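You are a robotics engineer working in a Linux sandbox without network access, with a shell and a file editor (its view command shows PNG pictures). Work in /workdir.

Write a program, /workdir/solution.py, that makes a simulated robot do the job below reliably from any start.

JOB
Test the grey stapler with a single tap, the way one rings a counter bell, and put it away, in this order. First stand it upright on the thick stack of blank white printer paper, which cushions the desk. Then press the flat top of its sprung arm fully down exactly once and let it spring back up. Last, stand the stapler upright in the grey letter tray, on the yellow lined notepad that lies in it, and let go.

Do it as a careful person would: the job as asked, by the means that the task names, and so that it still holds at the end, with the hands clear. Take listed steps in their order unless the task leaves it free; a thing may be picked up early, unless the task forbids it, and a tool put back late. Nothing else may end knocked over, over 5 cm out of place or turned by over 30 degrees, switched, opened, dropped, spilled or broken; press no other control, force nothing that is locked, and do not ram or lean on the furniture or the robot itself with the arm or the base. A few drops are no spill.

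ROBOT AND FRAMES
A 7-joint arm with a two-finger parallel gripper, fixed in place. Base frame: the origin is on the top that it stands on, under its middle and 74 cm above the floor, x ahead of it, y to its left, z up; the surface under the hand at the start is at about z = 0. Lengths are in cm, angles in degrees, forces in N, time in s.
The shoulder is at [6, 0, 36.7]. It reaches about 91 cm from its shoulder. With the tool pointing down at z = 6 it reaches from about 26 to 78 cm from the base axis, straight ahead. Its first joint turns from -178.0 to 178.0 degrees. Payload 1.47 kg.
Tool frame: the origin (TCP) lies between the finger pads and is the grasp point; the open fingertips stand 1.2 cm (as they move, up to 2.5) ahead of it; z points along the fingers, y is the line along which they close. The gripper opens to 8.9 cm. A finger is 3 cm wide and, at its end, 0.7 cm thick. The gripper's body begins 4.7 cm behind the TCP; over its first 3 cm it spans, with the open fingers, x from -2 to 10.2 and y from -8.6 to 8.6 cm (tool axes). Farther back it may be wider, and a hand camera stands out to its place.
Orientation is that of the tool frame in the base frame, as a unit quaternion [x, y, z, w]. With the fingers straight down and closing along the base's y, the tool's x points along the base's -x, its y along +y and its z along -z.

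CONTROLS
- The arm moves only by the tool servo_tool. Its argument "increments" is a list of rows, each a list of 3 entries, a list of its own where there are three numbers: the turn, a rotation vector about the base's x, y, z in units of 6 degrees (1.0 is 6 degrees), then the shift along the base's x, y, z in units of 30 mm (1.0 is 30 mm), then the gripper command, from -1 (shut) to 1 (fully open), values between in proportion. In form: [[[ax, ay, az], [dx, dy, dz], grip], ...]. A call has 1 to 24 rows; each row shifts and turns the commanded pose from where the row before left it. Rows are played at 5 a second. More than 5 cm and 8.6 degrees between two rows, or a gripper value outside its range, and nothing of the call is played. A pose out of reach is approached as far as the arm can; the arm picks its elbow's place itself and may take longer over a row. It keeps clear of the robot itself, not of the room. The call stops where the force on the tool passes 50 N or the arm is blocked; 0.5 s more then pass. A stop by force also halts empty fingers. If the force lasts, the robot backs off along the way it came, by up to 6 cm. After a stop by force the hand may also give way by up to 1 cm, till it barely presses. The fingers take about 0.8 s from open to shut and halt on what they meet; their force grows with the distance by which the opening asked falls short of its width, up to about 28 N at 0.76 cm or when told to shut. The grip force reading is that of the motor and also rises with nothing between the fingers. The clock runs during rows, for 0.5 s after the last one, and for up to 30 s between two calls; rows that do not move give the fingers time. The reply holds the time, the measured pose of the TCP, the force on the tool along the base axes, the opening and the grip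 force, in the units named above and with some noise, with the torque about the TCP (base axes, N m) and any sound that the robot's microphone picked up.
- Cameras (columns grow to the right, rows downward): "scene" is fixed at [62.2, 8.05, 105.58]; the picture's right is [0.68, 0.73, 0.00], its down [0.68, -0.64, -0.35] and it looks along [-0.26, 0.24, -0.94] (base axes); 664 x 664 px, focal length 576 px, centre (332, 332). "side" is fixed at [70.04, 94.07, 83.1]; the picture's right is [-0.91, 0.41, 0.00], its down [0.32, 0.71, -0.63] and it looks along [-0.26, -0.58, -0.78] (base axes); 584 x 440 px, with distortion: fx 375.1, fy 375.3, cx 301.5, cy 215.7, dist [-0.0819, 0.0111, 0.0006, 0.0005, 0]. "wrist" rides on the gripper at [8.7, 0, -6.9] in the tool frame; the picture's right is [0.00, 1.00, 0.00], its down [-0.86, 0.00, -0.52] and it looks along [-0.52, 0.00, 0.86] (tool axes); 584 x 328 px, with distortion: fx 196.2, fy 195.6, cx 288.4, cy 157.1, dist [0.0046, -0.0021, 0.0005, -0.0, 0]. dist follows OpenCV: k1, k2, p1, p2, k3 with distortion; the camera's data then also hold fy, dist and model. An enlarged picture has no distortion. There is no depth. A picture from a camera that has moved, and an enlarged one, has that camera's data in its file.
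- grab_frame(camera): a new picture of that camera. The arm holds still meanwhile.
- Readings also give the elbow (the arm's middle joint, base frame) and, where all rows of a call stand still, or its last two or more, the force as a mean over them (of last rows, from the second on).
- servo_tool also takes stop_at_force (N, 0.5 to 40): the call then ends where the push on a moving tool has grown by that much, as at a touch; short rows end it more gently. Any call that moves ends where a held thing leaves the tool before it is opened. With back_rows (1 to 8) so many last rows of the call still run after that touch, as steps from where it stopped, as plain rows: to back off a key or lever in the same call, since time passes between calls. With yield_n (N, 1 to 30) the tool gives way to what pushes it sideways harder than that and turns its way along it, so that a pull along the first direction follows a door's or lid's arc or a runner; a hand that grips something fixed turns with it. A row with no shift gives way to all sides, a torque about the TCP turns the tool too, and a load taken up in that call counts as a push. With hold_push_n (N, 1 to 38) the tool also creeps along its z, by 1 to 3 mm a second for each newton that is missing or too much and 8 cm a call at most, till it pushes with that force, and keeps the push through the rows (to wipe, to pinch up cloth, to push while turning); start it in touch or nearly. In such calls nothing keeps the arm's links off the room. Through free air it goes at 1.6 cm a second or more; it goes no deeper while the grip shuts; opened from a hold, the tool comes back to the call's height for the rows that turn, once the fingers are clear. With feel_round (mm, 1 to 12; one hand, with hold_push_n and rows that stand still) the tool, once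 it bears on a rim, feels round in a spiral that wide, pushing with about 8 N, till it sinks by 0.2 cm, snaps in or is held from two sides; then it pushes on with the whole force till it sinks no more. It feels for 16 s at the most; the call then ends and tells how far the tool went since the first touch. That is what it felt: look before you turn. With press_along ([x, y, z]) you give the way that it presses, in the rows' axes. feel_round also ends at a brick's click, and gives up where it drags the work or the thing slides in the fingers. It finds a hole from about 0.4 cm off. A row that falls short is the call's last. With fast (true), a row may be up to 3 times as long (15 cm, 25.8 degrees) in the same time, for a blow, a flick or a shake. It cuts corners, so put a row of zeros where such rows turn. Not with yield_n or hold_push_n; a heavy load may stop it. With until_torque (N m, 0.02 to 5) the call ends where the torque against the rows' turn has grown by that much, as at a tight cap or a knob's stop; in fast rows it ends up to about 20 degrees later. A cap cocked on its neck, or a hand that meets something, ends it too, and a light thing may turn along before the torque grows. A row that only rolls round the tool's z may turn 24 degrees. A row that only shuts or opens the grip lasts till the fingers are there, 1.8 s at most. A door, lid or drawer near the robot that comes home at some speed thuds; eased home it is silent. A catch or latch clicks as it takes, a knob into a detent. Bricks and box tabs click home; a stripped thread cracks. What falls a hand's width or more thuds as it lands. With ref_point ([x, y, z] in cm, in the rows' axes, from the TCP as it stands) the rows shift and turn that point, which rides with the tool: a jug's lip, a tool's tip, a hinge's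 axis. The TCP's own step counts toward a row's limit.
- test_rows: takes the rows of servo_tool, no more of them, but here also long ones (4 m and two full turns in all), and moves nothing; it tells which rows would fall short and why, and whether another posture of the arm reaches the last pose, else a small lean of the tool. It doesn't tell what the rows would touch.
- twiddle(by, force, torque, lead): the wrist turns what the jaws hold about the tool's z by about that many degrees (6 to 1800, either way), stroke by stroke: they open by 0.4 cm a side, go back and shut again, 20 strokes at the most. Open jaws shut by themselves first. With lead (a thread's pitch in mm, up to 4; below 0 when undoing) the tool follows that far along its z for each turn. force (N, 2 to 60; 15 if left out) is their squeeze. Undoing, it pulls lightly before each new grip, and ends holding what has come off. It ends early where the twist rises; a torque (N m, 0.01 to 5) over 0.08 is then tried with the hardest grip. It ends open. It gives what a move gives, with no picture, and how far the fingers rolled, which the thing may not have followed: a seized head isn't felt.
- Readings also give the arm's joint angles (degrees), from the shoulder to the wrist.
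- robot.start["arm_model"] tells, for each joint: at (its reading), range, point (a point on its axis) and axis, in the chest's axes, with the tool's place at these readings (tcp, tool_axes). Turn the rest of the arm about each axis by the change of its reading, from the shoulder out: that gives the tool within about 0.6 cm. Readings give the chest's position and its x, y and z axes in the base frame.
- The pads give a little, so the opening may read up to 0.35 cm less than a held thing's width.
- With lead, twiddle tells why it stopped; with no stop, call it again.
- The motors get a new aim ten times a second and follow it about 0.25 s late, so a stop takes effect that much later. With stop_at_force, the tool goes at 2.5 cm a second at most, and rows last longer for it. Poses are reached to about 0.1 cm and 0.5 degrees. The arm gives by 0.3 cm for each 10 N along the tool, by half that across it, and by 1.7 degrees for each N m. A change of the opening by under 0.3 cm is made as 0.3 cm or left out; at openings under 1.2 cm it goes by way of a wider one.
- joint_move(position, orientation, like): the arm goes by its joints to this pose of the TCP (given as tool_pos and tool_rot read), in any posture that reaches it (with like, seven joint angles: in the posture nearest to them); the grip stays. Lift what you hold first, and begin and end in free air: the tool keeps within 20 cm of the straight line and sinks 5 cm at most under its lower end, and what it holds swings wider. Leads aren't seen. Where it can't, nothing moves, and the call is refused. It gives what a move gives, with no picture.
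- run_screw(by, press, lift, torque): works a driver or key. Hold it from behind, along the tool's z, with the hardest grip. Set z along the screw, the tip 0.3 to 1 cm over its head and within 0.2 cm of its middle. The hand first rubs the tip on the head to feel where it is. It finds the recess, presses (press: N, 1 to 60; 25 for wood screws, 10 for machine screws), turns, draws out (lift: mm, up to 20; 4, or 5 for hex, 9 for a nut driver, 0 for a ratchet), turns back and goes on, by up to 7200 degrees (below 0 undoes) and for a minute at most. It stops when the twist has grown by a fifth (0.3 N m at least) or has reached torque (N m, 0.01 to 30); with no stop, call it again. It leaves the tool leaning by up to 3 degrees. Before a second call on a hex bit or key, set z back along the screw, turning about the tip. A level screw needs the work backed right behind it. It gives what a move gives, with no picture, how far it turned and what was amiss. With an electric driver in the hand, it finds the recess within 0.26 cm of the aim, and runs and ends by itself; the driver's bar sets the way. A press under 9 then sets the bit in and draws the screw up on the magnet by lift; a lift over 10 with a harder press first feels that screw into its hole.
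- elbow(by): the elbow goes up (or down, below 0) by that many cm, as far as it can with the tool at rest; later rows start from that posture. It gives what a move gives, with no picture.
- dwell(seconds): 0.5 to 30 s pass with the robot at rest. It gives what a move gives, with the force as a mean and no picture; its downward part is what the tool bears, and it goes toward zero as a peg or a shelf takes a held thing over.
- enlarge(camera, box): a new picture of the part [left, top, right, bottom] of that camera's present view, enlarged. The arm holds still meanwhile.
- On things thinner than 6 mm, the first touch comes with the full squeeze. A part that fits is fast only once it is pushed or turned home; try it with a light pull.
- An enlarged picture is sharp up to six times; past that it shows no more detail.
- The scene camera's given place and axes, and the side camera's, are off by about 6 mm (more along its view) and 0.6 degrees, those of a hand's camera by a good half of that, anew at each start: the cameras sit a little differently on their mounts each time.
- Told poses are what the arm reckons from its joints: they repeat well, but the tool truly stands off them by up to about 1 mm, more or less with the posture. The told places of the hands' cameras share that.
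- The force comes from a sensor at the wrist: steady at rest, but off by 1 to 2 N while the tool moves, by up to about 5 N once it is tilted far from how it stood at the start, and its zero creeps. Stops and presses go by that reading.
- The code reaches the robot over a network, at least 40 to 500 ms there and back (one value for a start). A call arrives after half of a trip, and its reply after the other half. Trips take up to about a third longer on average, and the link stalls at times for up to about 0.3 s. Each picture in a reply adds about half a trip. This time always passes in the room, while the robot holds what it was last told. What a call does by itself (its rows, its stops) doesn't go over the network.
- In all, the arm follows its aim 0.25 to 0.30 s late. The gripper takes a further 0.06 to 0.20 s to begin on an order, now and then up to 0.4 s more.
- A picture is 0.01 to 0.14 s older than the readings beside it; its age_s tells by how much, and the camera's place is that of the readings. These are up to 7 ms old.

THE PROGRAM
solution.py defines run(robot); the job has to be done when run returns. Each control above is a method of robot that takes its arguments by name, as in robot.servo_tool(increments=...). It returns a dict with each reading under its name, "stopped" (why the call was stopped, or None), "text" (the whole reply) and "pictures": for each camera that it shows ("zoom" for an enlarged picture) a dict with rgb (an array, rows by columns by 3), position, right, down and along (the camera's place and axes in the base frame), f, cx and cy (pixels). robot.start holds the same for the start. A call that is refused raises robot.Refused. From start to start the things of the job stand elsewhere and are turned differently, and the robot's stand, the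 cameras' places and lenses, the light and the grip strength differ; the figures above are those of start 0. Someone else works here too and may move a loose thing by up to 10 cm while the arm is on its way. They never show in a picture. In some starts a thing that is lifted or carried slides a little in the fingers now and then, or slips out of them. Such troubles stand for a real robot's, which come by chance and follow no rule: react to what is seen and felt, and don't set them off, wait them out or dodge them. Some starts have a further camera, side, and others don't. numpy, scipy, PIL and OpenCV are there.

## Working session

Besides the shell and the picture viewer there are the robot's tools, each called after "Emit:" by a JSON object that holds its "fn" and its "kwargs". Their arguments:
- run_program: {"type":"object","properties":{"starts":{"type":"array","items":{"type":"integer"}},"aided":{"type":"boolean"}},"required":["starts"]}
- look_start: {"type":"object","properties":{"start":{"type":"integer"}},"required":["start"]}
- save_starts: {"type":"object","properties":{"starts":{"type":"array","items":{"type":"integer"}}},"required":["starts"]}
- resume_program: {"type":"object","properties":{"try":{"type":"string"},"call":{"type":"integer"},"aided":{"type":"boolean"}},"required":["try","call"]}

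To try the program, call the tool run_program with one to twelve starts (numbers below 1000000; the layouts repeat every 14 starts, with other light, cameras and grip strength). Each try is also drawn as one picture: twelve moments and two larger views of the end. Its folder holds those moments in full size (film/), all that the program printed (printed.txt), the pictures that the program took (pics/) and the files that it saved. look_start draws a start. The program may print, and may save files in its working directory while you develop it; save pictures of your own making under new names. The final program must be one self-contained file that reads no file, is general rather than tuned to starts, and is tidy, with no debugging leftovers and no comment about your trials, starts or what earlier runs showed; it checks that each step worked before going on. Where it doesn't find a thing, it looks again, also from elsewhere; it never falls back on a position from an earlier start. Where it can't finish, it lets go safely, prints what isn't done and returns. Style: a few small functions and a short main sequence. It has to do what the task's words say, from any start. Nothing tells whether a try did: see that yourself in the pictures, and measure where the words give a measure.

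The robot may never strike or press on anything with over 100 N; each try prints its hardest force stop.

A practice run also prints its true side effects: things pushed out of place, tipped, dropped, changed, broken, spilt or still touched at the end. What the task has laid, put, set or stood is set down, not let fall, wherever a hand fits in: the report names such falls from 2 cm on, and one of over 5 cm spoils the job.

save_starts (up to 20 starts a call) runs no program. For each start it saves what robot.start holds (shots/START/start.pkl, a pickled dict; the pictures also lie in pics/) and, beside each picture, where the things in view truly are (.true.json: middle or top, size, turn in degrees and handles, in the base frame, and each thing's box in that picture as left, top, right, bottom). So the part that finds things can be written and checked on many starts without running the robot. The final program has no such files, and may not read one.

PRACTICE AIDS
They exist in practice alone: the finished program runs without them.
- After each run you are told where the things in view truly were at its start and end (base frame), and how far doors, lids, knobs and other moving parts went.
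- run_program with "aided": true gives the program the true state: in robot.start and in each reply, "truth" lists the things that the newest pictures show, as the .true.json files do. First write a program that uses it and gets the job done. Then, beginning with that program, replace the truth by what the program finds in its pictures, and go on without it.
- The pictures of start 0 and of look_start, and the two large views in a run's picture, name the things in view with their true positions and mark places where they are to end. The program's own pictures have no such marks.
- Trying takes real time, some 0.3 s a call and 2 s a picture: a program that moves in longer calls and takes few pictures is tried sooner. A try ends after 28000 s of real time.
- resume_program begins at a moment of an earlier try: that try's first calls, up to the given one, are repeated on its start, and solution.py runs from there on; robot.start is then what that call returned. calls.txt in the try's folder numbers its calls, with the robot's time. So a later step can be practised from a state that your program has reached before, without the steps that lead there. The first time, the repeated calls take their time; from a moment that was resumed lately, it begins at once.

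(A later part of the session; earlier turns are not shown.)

View /workdir/dev/m1.png

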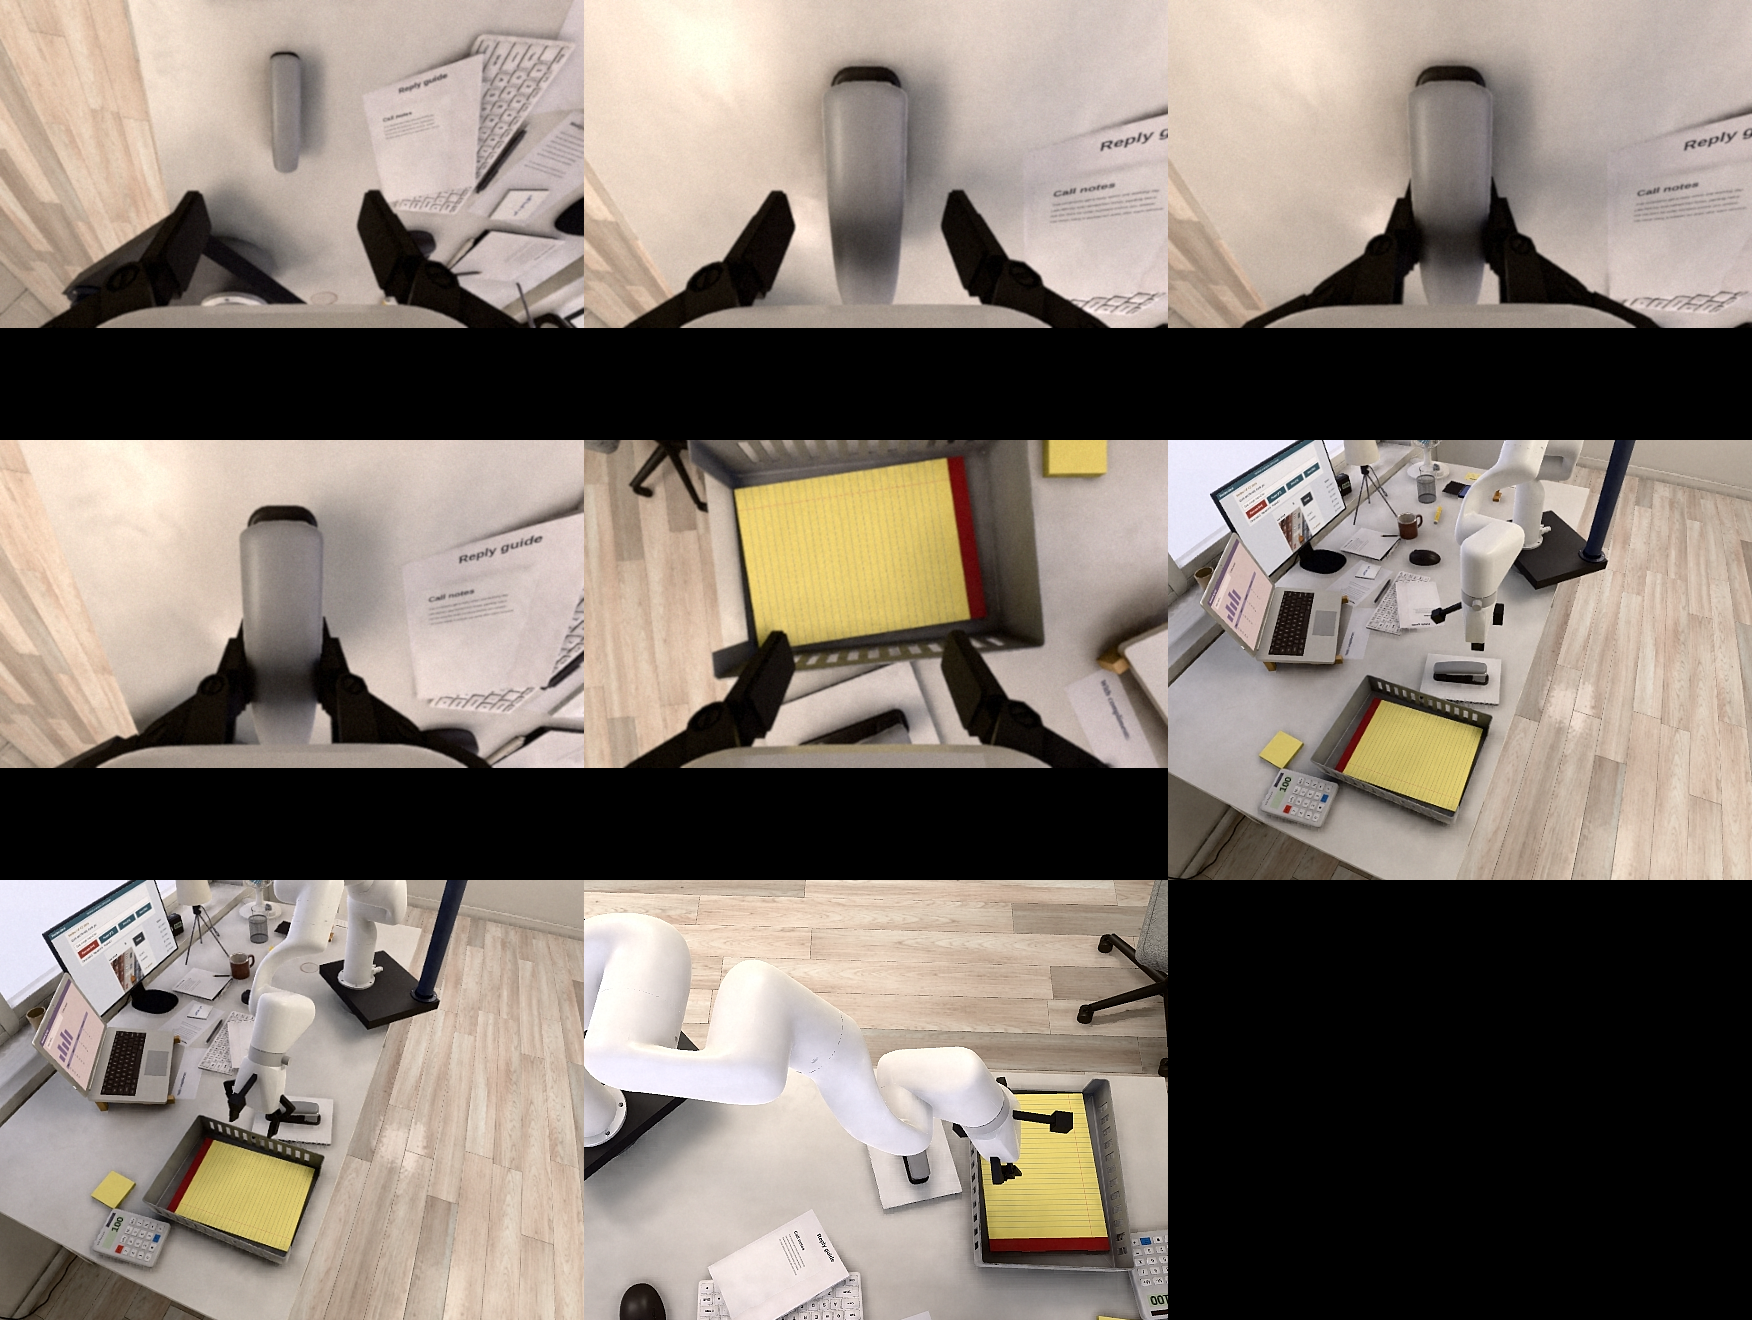

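```bash
cd /workdir; cat > solution.py <<'E'
import numpy as np
from scipy.spatial.transform import Rotation as Rot
UP=np.array([0,0,1.])
def wrap(a,m=360): return (a+m/2)%m-m/2
def hv(y): return np.array([np.cos(np.radians(y)),np.sin(np.radians(y)),0])
def bearing(p): return np.degrees(np.arctan2(p[1],p[0]-6))
def frame(h,t): return Rot.from_euler('ZYX',[h,-t,180],degrees=True)
class A:
    def __init__(s,r): s.r=r;s.st=r.start;s.grip=1;s.log=[]
    @property
    def pos(s): return np.array(s.st['tool_pos'])
    def att(s):
        M=Rot.from_quat(s.st['tool_rot']).as_matrix();g=bearing(s.pos)-s.st['joint angles'][6]
        return g+wrap(np.degrees(np.arctan2(M[1,0],M[0,0]))-g),np.degrees(np.arcsin(M[2,0]))
    def go(s,pos=None,h=None,t=None,step=3,turn=7.5,tag='',chunk=24,**k):
        p0=s.pos;Rp=Rot.from_quat(s.st['tool_rot']);h0,t0=s.att()
        h=h0 if h is None else h;t=t0 if t is None else t;pos=p0 if pos is None else np.array(pos)
        dp=pos-p0
        n=int(max(1,np.ceil(np.linalg.norm(dp)/step),np.ceil(np.hypot(h-h0,t-t0)/turn)));rows=[]
        for i in range(1,n+1):
            Rn=frame(h0+(h-h0)*i/n,t0+(t-t0)*i/n)
            rows.append([list((Rn*Rp.inv()).as_rotvec(degrees=True)/6),list(dp/n/3),s.grip]);Rp=Rn
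        for i in range(0,n,chunk):
            s.st=s.r.servo_tool(increments=rows[i:i+chunk],**k);s.show(tag,pos)
            if s.st['stopped']: break
    def gap(s,g,tag=''):
        s.grip=float(np.clip(g/4.45-1,-1,1));s.st=s.r.servo_tool(increments=[[[0,0,0],[0,0,0],s.grip]]);s.show(tag)
    def show(s,tag,goal=None):
        t=s.st;T={x['name']:x for x in t['truth']};q=T.get('stapler');ex=''
        if q:
            rel=Rot.from_quat(t['tool_rot']).inv().apply(np.array(q['centre'])-s.pos)
            ex=f"S {q['centre']} {q['yaw']} tilt {q['tilt']} rel {np.round(rel,1)} arm {T.get('stapler arm',{}).get('now')} P {T.get('printer paper stack',{}).get('centre')}"
        print(tag,t['time'],t['tool_pos'],'err',None if goal is None else round(np.linalg.norm(goal-s.pos),1),'F',t['contact_force'],'gap',t['finger_gap'],t['finger_force'],ex,np.round(t['joint angles']).astype(int),(t['stopped'] or '')[:90],t.get('heard',''))
    def see(s):
        T={}
        for c in ('scene',):
            T.update({t['name']:t for t in s.r.grab_frame(camera=c)['truth']})
        s.T={**getattr(s,'T',{}),**T};return s.T
def pick(a,tilt,off):
    for k in range(3):
        q=a.see()['stapler'];c=np.array(q['centre'])-1.6*UP;b=bearing(c);h=b+wrap(q['yaw']-b,180)
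        if q['tilt']>10: print('TIPPED',q);return None
        g=c+4.2*UP-off*hv(h)
        if a.pos[2]<14: a.go([*a.pos[:2],16],tag='up')
        if k and np.linalg.norm((g-a.pos)[:2])<.5: break
        a.go(g+12*UP,h,tilt,tag='hover')
    a.gap(6,'pre')
    a.go(g+5*UP,h,tilt,tag='near')
    a.go(g,h,tilt,tag='down',stop_at_force=3)
    a.gap(0,'shut')
    return h
def run(robot):
    a=A(robot);T=a.T={t['name']:t for t in robot.start['truth']}
    tray=np.array(T['letter tray']['top'])*[1,1,0];ty=T['letter tray']['yaw'];tb=bearing(tray);th=tb+wrap(ty-tb,180)
    for k in range(3):
        h=pick(a,0,0)
        if h is None: return
        a.go(a.pos+3.2*UP,tag='lift',step=1.5)
        if a.st['finger_gap']<3: a.gap(9);continue
        p=a.see()['printer paper stack'];pc=np.array(p['centre'])*[1,1,0];ax=th+wrap(p['yaw']+90-th,180);hp=ax+np.clip(th-ax,-35,35)
        a.go(pc+7.4*UP,h,tag='carry',step=2,chunk=5)
        if a.st['finger_gap']<3: a.gap(9);continue
        a.go(pc+7.4*UP,hp,tag='turn',step=2,chunk=5)
        if a.st['finger_gap']<3: a.gap(9);continue
        a.go(pc+4.6*UP,tag='set',step=.2,stop_at_force=2)
        a.gap(6,'open');a.go(a.pos+6*UP,tag='up');break
    T=a.see();hd=np.array(T['stapler arm']['handles'][0]);n=-hv(T['stapler']['yaw'])
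    a.gap(0,'shut');a.go(hd+3.6*UP,tag='over')
    d=(-UP+.3*n)*.25/3
    a.st=robot.servo_tool(increments=[[[0,0,0],list(d),-1]]*14+[[[0,0,0],[0,0,.5],-1]]*3,stop_at_force=12,back_rows=3);a.show('tap');print(a.st['stopped'])
    r=np.linalg.norm(tray[:2]-[6,0]);tilt=20 if r<78 else 32 if r<82 else 38
    for k in range(3):
        h=pick(a,tilt,1)
        if h is None: return
        a.go([*a.pos[:2],13.5],tag='lift',step=1.5,chunk=3)
        if a.st['finger_gap']<3: a.gap(9);continue
        g=tray-hv(th)*(1+(2 if r>78 else 0))
        a.go(g+13.5*UP,th,tag='carry',step=2,chunk=5)
        if a.st['finger_gap']<3: a.gap(9);continue
        a.go(g+4.6*UP,th,tilt,tag='set',step=.5,stop_at_force=2)
        if a.st['finger_gap']<3: a.gap(9);continue
        a.see()
        if 'side' in robot.start['pictures']: robot.grab_frame(camera='side')
        a.gap(6,'open');a.go(a.pos+10*UP-4*hv(th),tag='up');break
E
```

```text
(no output)
```

Emit:
{"fn": "run_program", "kwargs": {"starts": [1,2,7,8], "aided": true}}

```text
start 1: the program ran to its end; ended at 53 s after 39 calls; force stops 0; side effects: none; picture: runs/005_start1/film.png
truly, at the start (base frame, cm): stapler middle [24.5, 29.6, 1.6], turned -54.0 degrees; printer paper stack middle [43.8, 33.9, 0.6], turned -45.0 degrees; stapler arm middle [24.6, 29.5, 4.1], turned to -0.0 degrees (shut 0.0, open 9.0); letter tray top [60.1, 53.0, 0.4], turned -135.0 degrees; function key middle [49.0, 13.2, 0.6], slid to -0.0 (shut 0.0, open 0.1); control key middle [50.3, 14.8, 0.6], slid to -0.0 (shut 0.0, open 0.1); booklet middle [40.7, 6.3, 0.7], its own corners [[31.4, -2.3, 0.3], [32.2, -2.5, 0.5], [36.9, 17.9, 0.1], [36.2, 18.1, 0.0]], 52% lying open; left shift key middle [51.2, 12.9, 0.7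], slid to -0.0 (shut 0.0, open 0.1); letter z key middle [49.2, 10.5, 0.7], slid to -0.0 (shut 0.0, open 0.1); note sheet middle [40.4, 4.7, 0.9], its own corners [[31.5, -1.7, 0.3], [44.5, -5.4, 1.2], [49.2, 11.1, 1.2], [36.3, 14.8, 0.1]], 100% lying open; letter x key middle [48.0, 9.0, 0.7], slid to -0.0 (shut 0.0, open 0.1); letter a key middle [51.3, 10.0, 0.8], slid to -0.0 (shut 0.0, open 0.1); caps lock key middle [53.0, 12.0, 0.8], slid to -0.0 (shut 0.0, open 0.1); letter s key middle [50.1, 8.5, 0.8], slid to -0.0 (shut 0.0, open 0.1); letter d key middle [48.9, 7.1, 0.8], slid to -0.0 (shut 0.0, open 0.1); letter f key middle [47.6, 5.6, 0.8], slid to -0.0 (shut 0.0, open 0.1)
truly, at the end (base frame, cm): stapler middle [60.1, 53.0, 2.8], turned -135.0 degrees; printer paper stack middle [43.8, 33.9, 0.6], turned -45.0 degrees; stapler arm middle [60.1, 52.9, 5.3], turned to -0.0 degrees (shut 0.0, open 9.0); letter tray top [60.2, 53.1, 0.4], turned -135.0 degrees; letter tray middle [60.2, 53.1, 3.3], turned -135.0 degrees; notepad middle [59.5, 53.8, 0.8], turned -132.0 degrees; calculator middle [85.9, 54.8, 1.0], turned -127.0 degrees; sticky notes middle [88.4, 41.0, 0.5], turned -140.0 degrees; control key middle [50.3, 14.8, 0.6], slid to -0.0 (shut 0.0, open 0.1); left shift key middle [51.2, 12.9, 0.7], slid to -0.0 (shut 0.0, open 0.1); function key middle [49.0, 13.2, 0.6], slid to -0.0 (shut 0.0, open 0.1); caps lock key middle [53.0, 12.0, 0.8], slid to -0.0 (shut 0.0, open 0.1); tab key middle [54.6, 11.0, 0.9], slid to -0.0 (shut 0.0, open 0.1); laptop control key middle [78.5, 15.6, 4.9], slid to -0.0 (shut 0.0, open 0.1); grave key middle [56.3, 10.1, 1.0], slid to -0.0 (shut 0.0, open 0.1); letter z key middle [49.2, 10.5, 0.7], slid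 to -0.0 (shut 0.0, open 0.1)
truly, parts that move: stapler arm turns from 0 (shut) to 9 (open) degrees: -0 at the start, -0 to 0.1 on the way, -0 at the end; function key slides from 0 (shut) to 1 (open) mm: -0 at the start, -0 to -0 on the way, -0 at the end; control key slides from 0 (shut) to 1 (open) mm: -0 at the start, -0 to -0 on the way, -0 at the end; left shift key slides from 0 (shut) to 1 (open) mm: -0 at the start, -0 to -0 on the way, -0 at the end; letter z key slides from 0 (shut) to 1 (open) mm: -0 at the start, -0 to -0 on the way, -0 at the end; letter x key slides from 0 (shut) to 1 (open) mm: -0 at the start, -0 to -0 on the way, -0 at the end; letter a key slides from 0 (shut) to 1 (open) mm: -0 at the start, -0 to -0 on the way, -0 at the end; caps lock key slides from 0 (shut) to 1 (open) mm: -0 at the start, -0 to -0 on the way, -0 at the end
31.1 [43.44, 33.55, 17.48] err 0.1 F [0.4, -0.3, -0.1] gap 0.0 20.2 S [44.2, 34.3, 2.8] -135.0 tilt 0 rel [-4.   0.  14.2] arm -0.0 P [43.8, 34.0, 0.6] [ 42  12   0 139   5   9  -8]  
pre 32.7 [43.43, 33.6, 17.48] err None F [-0.2, -0.1, -0.4] gap 5.95 0.3 S [44.2, 34.3, 2.8] -135.0 tilt 0 rel [-4.   0.  14.2] arm -0.0 P [43.8, 34.0, 0.6] [ 42  12   0 139   5   9  -8]  
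near 34.0 [43.5, 33.63, 10.34] err 0.1 F [-0.5, -0.3, -0.7] gap 5.95 0.2 S [44.2, 34.3, 2.8] -135.0 tilt 0 rel [-1.6  0.   7.4] arm -0.0 P [43.8, 34.0, 0.6] [ 39  24   3 138   6  -2 -10]  
down 36.6 [43.53, 33.57, 5.36] err 0.1 F [-0.1, 0.0, -0.2] gap 5.95 0.1 S [44.2, 34.3, 2.8] -135.0 tilt 0 rel [ 0.1 -0.   2.7] arm -0.0 P [43.8, 34.0, 0.6] [ 39  34   4 135   6  -9 -10]  
shut 38.4 [43.5, 33.59, 5.39] err None F [-0.4, 0.0, -0.2] gap 3.51 24.7 S [44.2, 34.2, 2.8] -135.0 tilt 0 rel [-0.   0.1  2.8] arm -0.0 P [43.8, 33.9, 0.6] [ 39  34   4 135   6  -9 -10]  
lift 39.7 [43.5, 33.57, 9.45] err 4.1 F [-0.2, -0.2, -2.6] gap 3.51 24.7 S [44.2, 34.2, 6.9] -135.0 tilt 1 rel [0.  0.1 2.7] arm -0.0 P [43.8, 33.9, 0.6] [ 38  26   4 137   6  -4 -10]  
lift 40.9 [43.52, 33.56, 13.5] err 0.0 F [0.0, -0.2, -2.4] gap 3.51 24.3 S [44.2, 34.2, 10.9] -135.0 tilt 1 rel [-0.   0.   2.8] arm -0.0 P [43.8, 33.9, 0.6] [ 39  19   3 138   6   3  -9]  
carry 42.5 [49.63, 40.73, 13.49] err 15.1 F [-0.1, -0.2, -2.8] gap 3.51 24.4 S [50.4, 41.4, 10.9] -135.0 tilt 0 rel [0.1 0.1 2.8] arm -0.0 P [43.8, 33.9, 0.6] [ 44  31   0 117   3  12  -5]  
carry 44.1 [55.78, 47.94, 13.45] err 5.7 F [-0.4, -0.2, -2.5] gap 3.51 24.3 S [56.5, 48.6, 10.9] -135.0 tilt 0 rel [0.1 0.  2.7] arm -0.0 P [43.8, 33.9, 0.6] [46 45 -3 92  4 24 -4]  
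carry 45.4 [59.41, 52.28, 13.51] err 0.0 F [-0.3, -0.4, -3.0] gap 3.51 24.9 S [60.1, 52.9, 10.9] -135.0 tilt 0 rel [-0.   0.   2.8] arm -0.0 P [43.8, 33.9, 0.6] [46 56 -3 71  4 33 -3]  
set 49.6 [59.38, 52.3, 5.41] err 0.8 F [-0.4, -0.1, -2.1] gap 3.51 24.0 S [60.1, 53.0, 2.8] -135.0 tilt 1 rel [0.  0.  2.8] arm -0.0 P [43.8, 33.9, 0.6] [46 66 -2 68  4 26 -3] stopped in row 18: the force on the tool changed by as much as was asked; the commanded po 
open 51.2 [59.4, 52.3, 5.42] err None F [-0.3, -0.5, -0.2] gap 5.95 0.2 S [60.1, 53.0, 2.8] -135.0 tilt 0 rel [0.  0.  2.8] arm -0.0 P [43.8, 33.9, 0.6] [46 66 -2 68  4 26 -3]  
up 52.8 [56.53, 49.42, 15.47] err 0.1 F [0.3, -0.3, 0.0] gap 5.95 0.1 S [60.1, 53.0, 2.8] -135.0 tilt 0 rel [ 0.3 -0.1 13.6] arm -0.0 P [43.8, 33.9, 0.6] [46 46 -2 87  3 27 -2]

start 2: the program ran to its end; ended at 65 s after 42 calls; force stops 0; side effects: none; picture: runs/005_start2/film.png
truly, at the start (base frame, cm): stapler middle [43.5, 43.0, 1.6], turned -27.0 degrees; printer paper stack middle [36.9, 22.1, 0.6], turned -35.0 degrees; stapler arm middle [43.7, 42.9, 4.1], turned to -0.0 degrees (shut 0.0, open 9.0); letter tray top [63.6, 49.5, 0.4], turned -135.0 degrees; note sheet middle [43.9, 1.2, 0.9], its own corners [[35.1, -5.2, 0.3], [48.0, -8.9, 1.2], [52.7, 7.6, 1.2], [39.8, 11.3, 0.1]], 100% lying open; booklet middle [44.2, 2.8, 0.7], its own corners [[35.0, -5.8, 0.3], [35.7, -6.1, 0.5], [40.5, 14.4, 0.0], [39.8, 14.6, 0.0]], 52% lying open; letter f key middle [51.2, 2.1, 0.8], slid to -0.0 (shut 0.0, open 0.1); letter t key middle [51.7, -0.2, 0.9], slid to -0.0 (shut 0.0, open 0.1); letter d key middle [52.4, 3.5, 0.8], slid to -0.0 (shut 0.0, open 0.1); letter y key middle [50.5, -1.7, 0.9], slid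 to -0.0 (shut 0.0, open 0.1); letter r key middle [52.9, 1.2, 0.9], slid to -0.0 (shut 0.0, open 0.1); letter e key middle [54.2, 2.7, 0.9], slid to -0.0 (shut 0.0, open 0.1); letter s key middle [53.6, 5.0, 0.8], slid to -0.0 (shut 0.0, open 0.1); number six key middle [52.6, -2.2, 1.0], slid to -0.0 (shut 0.0, open 0.1); number five key middle [53.8, -0.7, 1.0], slid to -0.0 (shut 0.0, open 0.1); letter z key middle [52.8, 6.9, 0.7], slid to -0.0 (shut 0.0, open 0.1)
truly, at the end (base frame, cm): stapler middle [63.6, 49.4, 2.8], turned 46.0 degrees; printer paper stack middle [36.9, 22.1, 0.6], turned -35.0 degrees; stapler arm middle [63.7, 49.5, 5.3], turned to -0.0 degrees (shut 0.0, open 9.0); letter tray top [63.7, 49.6, 0.4], turned -135.0 degrees; letter tray middle [63.7, 49.6, 3.3], turned -135.0 degrees; notepad middle [63.0, 50.3, 0.8], turned -132.0 degrees; calculator middle [89.4, 51.3, 1.0], turned -127.0 degrees; sticky notes middle [91.9, 37.5, 0.5], turned -140.0 degrees; control key middle [53.9, 11.3, 0.6], slid to -0.0 (shut 0.0, open 0.1); left shift key middle [54.7, 9.3, 0.7], slid to -0.0 (shut 0.0, open 0.1); top desk pedestal drawer middle [65.2, 40.8, -23.7], slid to 0.0 (shut 0.0, open 45.5); caps lock key middle [56.5, 8.5, 0.8], slid to -0.0 (shut 0.0, open 0.1); tab key middle [58.1, 7.4, 0.9], slid to -0.0 (shut 0.0, open 0.1); laptop control key middle [82.0, 12.1, 4.9], slid to -0.0 (shut 0.0, open 0.1); grave key middle [59.9, 6.6, 1.0], slid to -0.0 (shut 0.0, open 0.1); letter z key middle [52.8, 6.9, 0.7], slid to -0.0 (shut 0.0, open 0.1)
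truly, parts that move: stapler arm turns from 0 (shut) to 9 (open) degrees: -0 at the start, -0 to -0 on the way, -0 at the end; letter f key slides from 0 (shut) to 1 (open) mm: -0 at the start, -0 to -0 on the way, -0 at the end; letter t key slides from 0 (shut) to 1 (open) mm: -0 at the start, -0 to -0 on the way, -0 at the end; letter d key slides from 0 (shut) to 1 (open) mm: -0 at the start, -0 to -0 on the way, -0 at the end; letter y key slides from 0 (shut) to 1 (open) mm: -0 at the start, -0 to -0 on the way, -0 at the end; letter r key slides from 0 (shut) to 1 (open) mm: -0 at the start, -0 to -0 on the way, -0 at the end; letter e key slides from 0 (shut) to 1 (open) mm: -0 at the start, -0 to -0 on the way, -0 at the end; letter s key slides from 0 (shut) to 1 (open) mm: -0 at the start, -0 to -0 on the way, -0 at the end
1, 0.1] gap 6.0 0.2 S [34.9, 20.1, 2.8] 44.0 tilt 0 rel [-1.7  0.   7.5] arm -0.0 P [36.9, 22.1, 0.6] [ -56   32   68  156 -109   18   68]  
down 45.9 [34.2, 19.37, 5.36] err 0.1 F [0.0, 0.1, -0.1] gap 6.0 0.2 S [34.9, 20.1, 2.8] 44.0 tilt 0 rel [ 0.1 -0.   2.8] arm -0.0 P [36.9, 22.1, 0.6] [ -48   46   58  152 -123   28   75]  
shut 47.2 [34.19, 19.38, 5.38] err None F [0.2, -0.1, 0.8] gap 3.52 23.8 S [34.9, 20.1, 2.8] 44.0 tilt 0 rel [ 0.1 -0.   2.8] arm -0.0 P [36.9, 22.1, 0.6] [ -48   46   58  152 -123   28   75]  
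lift 48.5 [34.13, 19.36, 9.41] err 4.1 F [0.0, 0.1, -2.2] gap 3.52 23.4 S [34.8, 20.1, 6.8] 45.0 tilt 0 rel [ 0.1 -0.1  2.8] arm -0.0 P [36.9, 22.1, 0.6] [ -54   35   66  155 -112   20   70]  
lift 49.8 [34.12, 19.3, 13.47] err 0.1 F [0.1, 0.2, -2.4] gap 3.52 23.6 S [34.8, 20.0, 10.9] 44.0 tilt 0 rel [ 0.1 -0.   2.7] arm -0.0 P [36.9, 22.1, 0.6] [-66  18  80 160 -90   7  56]  
carry 51.5 [40.99, 26.36, 13.46] err 31.4 F [0.3, 0.0, -2.4] gap 3.52 24.4 S [41.6, 27.0, 10.8] 44.0 tilt 2 rel [-0.1 -0.   2.8] arm -0.0 P [36.9, 22.1, 0.6] [-39  33  66 143 -83  21  53]  
carry 53.3 [47.89, 33.37, 13.48] err 21.5 F [-0.1, 0.0, -2.3] gap 3.52 24.0 S [48.5, 34.0, 10.8] 45.0 tilt 2 rel [-0.1 -0.   2.8] arm -0.0 P [36.9, 22.1, 0.6] [-24  46  60 124 -78  31  46]  
carry 55.0 [54.74, 40.33, 13.38] err 11.8 F [0.0, -0.3, -2.4] gap 3.52 23.6 S [55.4, 41.0, 10.7] 45.0 tilt 2 rel [-0.  -0.   2.8] arm -0.0 P [36.9, 22.1, 0.6] [-10  57  58 102 -73  40  38]  
carry 56.7 [61.6, 47.39, 13.45] err 1.9 F [0.3, -0.1, -2.2] gap 3.52 23.7 S [62.2, 48.0, 10.8] 45.0 tilt 2 rel [-0.1 -0.   2.8] arm -0.0 P [36.9, 22.1, 0.6] [  6  69  55  73 -66  48  26]  
carry 57.8 [62.9, 48.73, 13.44] err 0.1 F [0.0, 0.3, -2.8] gap 3.52 24.4 S [63.5, 49.4, 10.8] 45.0 tilt 2 rel [-0.  -0.1  2.8] arm -0.0 P [36.9, 22.1, 0.6] [ 10  72  55  66 -65  50  23]  
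set 62.0 [62.96, 48.75, 5.58] err 1.0 F [0.3, -0.4, -1.5] gap 3.52 24.2 S [63.6, 49.4, 2.9] 46.0 tilt 1 rel [-0.1 -0.   2.8] arm -0.0 P [36.9, 22.1, 0.6] [ 12  80  51  62 -69  44  23] stopped in row 18: the force on the tool changed by as much as was asked; the commanded po 
open 63.7 [62.99, 48.76, 5.63] err None F [0.2, 0.2, -0.1] gap 5.95 0.0 S [63.6, 49.4, 2.8] 46.0 tilt 0 rel [-0.1 -0.   3. ] arm -0.0 P [36.9, 22.1, 0.6] [ 12  80  52  62 -69  44  23]  
up 65.2 [60.03, 45.88, 15.57] err 0.2 F [0.3, 0.2, -0.6] gap 5.95 0.0 S [63.6, 49.4, 2.8] 46.0 tilt 0 rel [ 0.3  0.1 13.7] arm -0.0 P [36.9, 22.1, 0.6] [  1  64  57  82 -66  47  28]

start 7: the program ran to its end; ended at 66 s after 39 calls; force stops 0; side effects: none; picture: runs/005_start7/film.png
truly, at the start (base frame, cm): stapler middle [51.5, 8.8, 1.6], turned -147.0 degrees; printer paper stack middle [53.7, -6.9, 0.6], turned 87.0 degrees; stapler arm middle [51.4, 8.7, 4.1], turned to -0.0 degrees (shut 0.0, open 9.0); letter tray top [90.0, -5.0, 0.4], turned 180.0 degrees; right arrow key middle [31.0, -27.4, 0.6], slid to -0.0 (shut 0.0, open 0.1); note sheet middle [41.9, -25.2, 0.9], its own corners [[31.1, -23.5, 0.3], [37.6, -35.3, 1.2], [52.7, -26.9, 1.2], [46.1, -15.2, 0.1]], 100% lying open; up arrow key middle [33.3, -29.1, 0.7], slid to -0.0 (shut 0.0, open 0.1); right shift key middle [31.2, -29.3, 0.7], slid to -0.0 (shut 0.0, open 0.1); booklet middle [43.2, -24.3, 0.7], its own corners [[30.6, -23.9, 0.3], [31.0, -24.6, 0.5], [48.8, -13.5, 0.0], [48.4, -12.8, 0.0]], 52% lying open; quote key middle [34.4, -30.9, 0.8], slid to -0.0 (shut 0.0, open 0.1); enter key middle [31.8, -31.2, 0.8], slid to -0.0 (shut 0.0, open 0.1); mouse back button middle [22.9, -31.6, 2.7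], slid to -0.0 (shut 0.0, open 0.1); left bracket key middle [35.0, -32.8, 0.9], slid to -0.0 (shut 0.0, open 0.1); right bracket key middle [33.1, -33.0, 0.9], slid to -0.0 (shut 0.0, open 0.1); mouse forward button middle [23.2, -33.1, 2.7], slid to -0.0 (shut 0.0, open 0.1); hash key middle [31.3, -33.1, 0.9], slid to -0.0 (shut 0.0, open 0.1)
truly, at the end (base frame, cm): stapler middle [88.1, -4.9, 2.8], turned -180.0 degrees; printer paper stack middle [53.7, -6.9, 0.6], turned 87.0 degrees; stapler arm middle [88.0, -4.9, 5.3], turned to -0.0 degrees (shut 0.0, open 9.0); letter tray middle [90.0, -5.0, 3.3], turned 180.0 degrees; notepad middle [90.0, -4.0, 0.8], turned -177.0 degrees; calculator middle [109.5, -22.0, 1.0], turned -172.0 degrees; control key middle [56.1, -25.2, 0.6], slid to -0.0 (shut 0.0, open 0.1); sticky notes middle [101.5, -33.5, 0.5], turned 175.0 degrees; left shift key middle [55.3, -27.1, 0.7], slid to -0.0 (shut 0.0, open 0.1); caps lock key middle [55.9, -29.0, 0.8], slid to -0.0 (shut 0.0, open 0.1); tab key middle [56.3, -30.9, 0.9], slid to -0.0 (shut 0.0, open 0.1); grave key middle [57.0, -32.7, 1.0], slid to -0.0 (shut 0.0, open 0.1); letter z key middle [52.2, -27.4, 0.7], slid to -0.0 (shut 0.0, open 0.1); letter a key middle [53.3, -29.2, 0.8], slid to -0.0 (shut 0.0, open 0.1); laptop control key middle [76.5, -44.5, 4.9], slid to -0.0 (shut 0.0, open 0.1); letter q key middle [54.0, -31.1, 0.9], slid to -0.0 (shut 0.0, open 0.1)
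truly, parts that move: stapler arm turns from 0 (shut) to 9 (open) degrees: -0 at the start, -0 to -0 on the way, -0 at the end; right arrow key slides from 0 (shut) to 1 (open) mm: -0 at the start, -0 to -0 on the way, -0 at the end; up arrow key slides from 0 (shut) to 1 (open) mm: -0 at the start, -0 to -0 on the way, -0 at the end; right shift key slides from 0 (shut) to 1 (open) mm: -0 at the start, -0 to -0 on the way, -0 at the end; quote key slides from 0 (shut) to 1 (open) mm: -0 at the start, -0 to -0 on the way, -0 at the end; enter key slides from 0 (shut) to 1 (open) mm: -0 at the start, -0 to -0 on the way, -0 at the end; mouse back button slides from 0 (shut) to 1 (open) mm: -0 at the start, -0 to -0 on the way, -0 at the end; left bracket key slides from 0 (shut) to 1 (open) mm: -0 at the start, -0 to -0 on the way, -0 at the end
 0.7, 0.0] gap 6.01 0.0 S [53.7, -6.9, 2.8] -180.0 tilt 0 rel [-8.3 -0.  12.1] arm -0.0 P [53.7, -6.9, 0.6] [-43  15  30 155  -6 -25 -10]  
near 43.1 [52.72, -6.9, 10.38] err 0.0 F [0.0, 0.5, 0.5] gap 6.01 0.1 S [53.7, -6.9, 2.8] -180.0 tilt 0 rel [-3.9  0.   6.6] arm -0.0 P [53.7, -6.9, 0.6] [-34  32  22 152   0 -38 -19]  
down 45.9 [52.62, -6.93, 5.41] err 0.1 F [-0.3, 0.4, 0.4] gap 6.01 0.1 S [53.7, -6.9, 2.8] -180.0 tilt 0 rel [-0.8 -0.   2.7] arm -0.0 P [53.7, -6.9, 0.6] [-31  43  19 147   0 -45 -21]  
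shut 47.5 [52.61, -6.92, 5.44] err None F [-0.3, 0.5, 0.5] gap 3.52 28.1 S [53.7, -6.9, 2.8] -180.0 tilt 0 rel [-0.8 -0.   2.8] arm -0.0 P [53.7, -6.9, 0.6] [-31  43  19 147   0 -44 -21]  
lift 49.0 [52.65, -6.81, 9.43] err 4.1 F [-0.5, 0.6, -2.3] gap 3.52 28.2 S [53.7, -6.8, 6.8] -180.0 tilt 0 rel [-0.8 -0.   2.7] arm -0.0 P [53.7, -6.9, 0.6] [-32  34  21 151   0 -39 -19]  
lift 50.4 [52.65, -6.89, 13.45] err 0.1 F [0.1, 0.2, -2.3] gap 3.52 27.8 S [53.7, -6.9, 10.8] -180.0 tilt 0 rel [-0.8  0.   2.7] arm -0.0 P [53.7, -6.9, 0.6] [-35  24  24 154  -1 -32 -15]  
carry 52.2 [62.21, -6.4, 13.47] err 24.8 F [-0.5, 0.5, -1.8] gap 3.52 27.6 S [63.3, -6.4, 10.8] -180.0 tilt 0 rel [-0.8  0.   2.8] arm -0.0 P [53.7, -6.9, 0.6] [-25  31  19 135   5 -22 -18]  
carry 54.1 [71.79, -5.88, 13.49] err 15.2 F [-0.1, 0.4, -2.2] gap 3.52 28.5 S [72.9, -5.9, 10.8] -180.0 tilt 0 rel [-0.8  0.   2.8] arm -0.0 P [53.7, -6.9, 0.6] [-14  41  11 113   9 -11 -18]  
carry 56.1 [81.31, -5.38, 13.43] err 5.7 F [-0.4, 0.3, -2.5] gap 3.52 28.5 S [82.4, -5.3, 10.8] -180.0 tilt 0 rel [-0.7 -0.1  2.7] arm -0.0 P [53.7, -6.9, 0.6] [ -6  54   4  87   9   2 -14]  
carry 57.7 [87.03, -5.11, 13.37] err 0.2 F [-0.4, 0.7, -1.7] gap 3.52 27.4 S [88.1, -5.1, 10.7] -180.0 tilt 0 rel [-0.8  0.   2.8] arm -0.0 P [53.7, -6.9, 0.6] [ -4  65   1  65   8  12 -12]  
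set 62.1 [87.01, -4.92, 5.47] err 0.9 F [0.0, 1.3, -0.9] gap 3.52 27.8 S [88.1, -4.9, 2.8] -180.0 tilt 0 rel [-0.8 -0.   2.8] arm -0.0 P [53.7, -6.9, 0.6] [ -4  77   2  56   8   9 -12] stopped in row 18: the force on the tool changed by as much as was asked; the commanded po 
open 64.4 [87.11, -4.94, 5.49] err None F [-0.3, 0.7, 0.2] gap 5.96 0.0 S [88.1, -4.9, 2.8] -180.0 tilt 0 rel [-0.9 -0.   2.7] arm -0.0 P [53.7, -6.9, 0.6] [ -4  78   1  55   8  10 -12]  
up 66.2 [83.03, -4.92, 15.41] err 0.1 F [0.0, 0.9, 0.1] gap 5.96 0.0 S [88.1, -4.9, 2.8] -180.0 tilt 0 rel [-3.7 -0.  13.1] arm -0.0 P [53.7, -6.9, 0.6] [ -5  54   2  82   9   6 -12]

start 8: the program ran to its end; ended at 56 s after 38 calls; force stops 0; side effects: none; picture: runs/005_start8/film.png
truly, at the start (base frame, cm): stapler middle [44.6, 50.4, 1.6], turned -93.0 degrees; printer paper stack middle [54.4, 37.5, 0.6], turned -45.0 degrees; stapler arm middle [44.6, 50.3, 4.1], turned to -0.0 degrees (shut 0.0, open 9.0); letter tray top [70.7, 56.6, 0.4], turned -135.0 degrees; note sheet middle [51.0, 8.3, 0.9], its own corners [[42.2, 1.8, 0.3], [55.1, -1.8, 1.2], [59.8, 14.7, 1.2], [46.9, 18.4, 0.1]], 100% lying open; booklet middle [51.3, 9.8, 0.7], its own corners [[42.0, 1.2, 0.3], [42.8, 1.0, 0.5], [47.5, 21.5, 0.1], [46.8, 21.7, 0.0]], 52% lying open; up arrow key middle [47.7, -0.6, 0.7], slid to -0.0 (shut 0.0, open 0.1); quote key middle [49.7, -1.1, 0.8], slid to -0.0 (shut 0.0, open 0.1); left bracket key middle [51.5, -1.9, 0.9], slid to -0.0 (shut 0.0, open 0.1); right arrow key middle [44.8, -1.0, 0.6], slid to -0.0 (shut 0.0, open 0.1); right shift key middle [46.3, -2.2, 0.7], slid to -0.0 (shut 0.0, open 0.1); letter y key middle [57.6, 5.4, 0.9], slid to -0.0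 (shut 0.0, open 0.1); enter key middle [48.1, -3.1, 0.8], slid to -0.0 (shut 0.0, open 0.1); number eight key middle [57.2, 2.0, 1.0], slid to -0.0 (shut 0.0, open 0.1); right bracket key middle [50.3, -3.4, 0.9], slid to -0.0 (shut 0.0, open 0.1); minus key middle [53.6, -2.4, 1.0], slid to -0.0 (shut 0.0, open 0.1)
truly, at the end (base frame, cm): stapler middle [69.3, 55.1, 2.8], turned -135.0 degrees; printer paper stack middle [54.4, 37.5, 0.6], turned -45.0 degrees; stapler arm middle [69.2, 55.0, 5.3], turned to -0.0 degrees (shut 0.0, open 9.0); letter tray middle [70.7, 56.6, 3.3], turned -135.0 degrees; notepad middle [70.0, 57.3, 0.8], turned -132.0 degrees; calculator middle [96.5, 58.4, 1.0], turned -127.0 degrees; control key middle [61.0, 18.3, 0.6], slid to -0.0 (shut 0.0, open 0.1); sticky notes middle [99.0, 44.6, 0.5], turned -140.0 degrees; left shift key middle [61.8, 16.4, 0.7], slid to -0.0 (shut 0.0, open 0.1); function key middle [59.6, 16.7, 0.6], slid to -0.0 (shut 0.0, open 0.1); caps lock key middle [63.6, 15.5, 0.8], slid to -0.0 (shut 0.0, open 0.1); tab key middle [65.2, 14.5, 0.9], slid to -0.0 (shut 0.0, open 0.1); top desk pedestal drawer middle [72.3, 47.9, -23.7], slid to 0.0 (shut 0.0, open 45.5); grave key middle [66.9, 13.7, 1.0], slid to -0.0 (shut 0.0, open 0.1); letter z key middle [59.8, 14.0, 0.7], slid to -0.0 (shut 0.0, open 0.1); letter a key middle [61.9, 13.5, 0.8], slid to -0.0 (shut 0.0, open 0.1)
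truly, parts that move: stapler arm turns from 0 (shut) to 9 (open) degrees: -0 at the start, -0 to -0 on the way, -0 at the end; up arrow key slides from 0 (shut) to 1 (open) mm: -0 at the start, -0 to -0 on the way, -0 at the end; quote key slides from 0 (shut) to 1 (open) mm: -0 at the start, -0 to -0 on the way, -0 at the end; left bracket key slides from 0 (shut) to 1 (open) mm: -0 at the start, -0 to -0 on the way, -0 at the end; right arrow key slides from 0 (shut) to 1 (open) mm: -0 at the start, -0 to -0 on the way, -0 at the end; right shift key slides from 0 (shut) to 1 (open) mm: -0 at the start, -0 to -0 on the way, -0 at the end; letter y key slides from 0 (shut) to 1 (open) mm: -0 at the start, -0 to -0 on the way, -0 at the end; enter key slides from 0 (shut) to 1 (open) mm: -0 at the start, -0 to -0 on the way, -0 at the end
, 37.6, 2.8] -135.0 tilt 0 rel [-8.2  0.1 12.1] arm -0.0 P [54.4, 37.5, 0.6] [ 79  34 -39 116 103  17 -91]  
pre 36.2 [53.69, 36.91, 17.37] err None F [-0.3, 0.3, -0.3] gap 5.97 0.0 S [54.4, 37.6, 2.8] -135.0 tilt 0 rel [-8.2 -0.  12.1] arm -0.0 P [54.4, 37.5, 0.6] [ 79  34 -39 116 103  17 -91]  
near 37.6 [53.67, 36.88, 10.38] err 0.0 F [0.0, -0.3, -0.3] gap 5.97 0.1 S [54.4, 37.6, 2.8] -135.0 tilt 0 rel [-3.9  0.   6.6] arm -0.0 P [54.4, 37.5, 0.6] [  77   45  -38  112  121   21 -104]  
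down 40.2 [53.65, 36.95, 5.46] err 0.1 F [-0.3, 0.4, 0.1] gap 5.97 0.0 S [54.4, 37.6, 2.8] -135.0 tilt 0 rel [-0.9  0.1  2.7] arm -0.0 P [54.4, 37.5, 0.6] [  76   53  -37  109  129   24 -108]  
shut 41.4 [53.67, 36.91, 5.46] err None F [0.0, 0.1, 0.6] gap 3.52 28.1 S [54.4, 37.6, 2.8] -135.0 tilt 0 rel [-0.8  0.   2.7] arm -0.0 P [54.4, 37.5, 0.6] [  76   53  -37  109  129   24 -108]  
lift 42.6 [53.62, 36.92, 9.44] err 4.1 F [-0.1, -0.2, -2.3] gap 3.52 27.7 S [54.4, 37.6, 6.8] -135.0 tilt 0 rel [-0.8  0.1  2.7] arm -0.0 P [54.4, 37.5, 0.6] [  76   47  -37  111  122   21 -104]  
lift 43.9 [53.7, 36.92, 13.48] err 0.0 F [-0.5, 0.0, -2.8] gap 3.52 27.9 S [54.4, 37.6, 10.8] -135.0 tilt 0 rel [-0.9  0.   2.7] arm -0.0 P [54.4, 37.5, 0.6] [ 77  40 -37 114 113  18 -98]  
carry 45.5 [59.84, 44.25, 13.45] err 13.5 F [-0.2, 0.0, -2.5] gap 3.52 27.8 S [60.6, 45.0, 10.8] -134.0 tilt 0 rel [-0.8  0.   2.7] arm -0.0 P [54.4, 37.5, 0.6] [ 71  52 -34  94  95  19 -75]  
carry 47.2 [66.1, 51.53, 13.43] err 3.9 F [-0.3, 0.3, -2.1] gap 3.52 27.1 S [66.8, 52.2, 10.8] -134.0 tilt 0 rel [-0.9  0.   2.7] arm -0.0 P [54.4, 37.5, 0.6] [ 66  70 -40  67  78  26 -49]  
carry 48.3 [68.57, 54.41, 13.41] err 0.1 F [-0.1, -0.2, -2.1] gap 3.52 27.4 S [69.3, 55.1, 10.8] -134.0 tilt 0 rel [-0.8  0.   2.7] arm -0.0 P [54.4, 37.5, 0.6] [ 60  79 -43  50  71  31 -36]  
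set 52.5 [68.58, 54.41, 5.48] err 0.9 F [-0.2, 0.5, -2.4] gap 3.52 28.2 S [69.3, 55.1, 2.8] -135.0 tilt 0 rel [-0.9  0.   2.7] arm -0.0 P [54.4, 37.5, 0.6] [ 55  91 -40  37  69  27 -32] stopped in row 18: the force on the tool changed by as much as was asked; the commanded po 
open 54.0 [68.59, 54.45, 5.49] err None F [-0.1, 0.1, 0.0] gap 5.97 0.0 S [69.3, 55.1, 2.8] -135.0 tilt 0 rel [-0.9  0.   2.7] arm -0.0 P [54.4, 37.5, 0.6] [ 55  91 -41  36  69  27 -32]  
up 55.6 [65.73, 51.61, 15.49] err 0.0 F [-0.5, 0.3, -0.3] gap 5.97 0.0 S [69.3, 55.1, 2.8] -135.0 tilt 0 rel [-3.9  0.  13.1] arm -0.0 P [54.4, 37.5, 0.6] [ 66  66 -39  69  74  26 -47]
```

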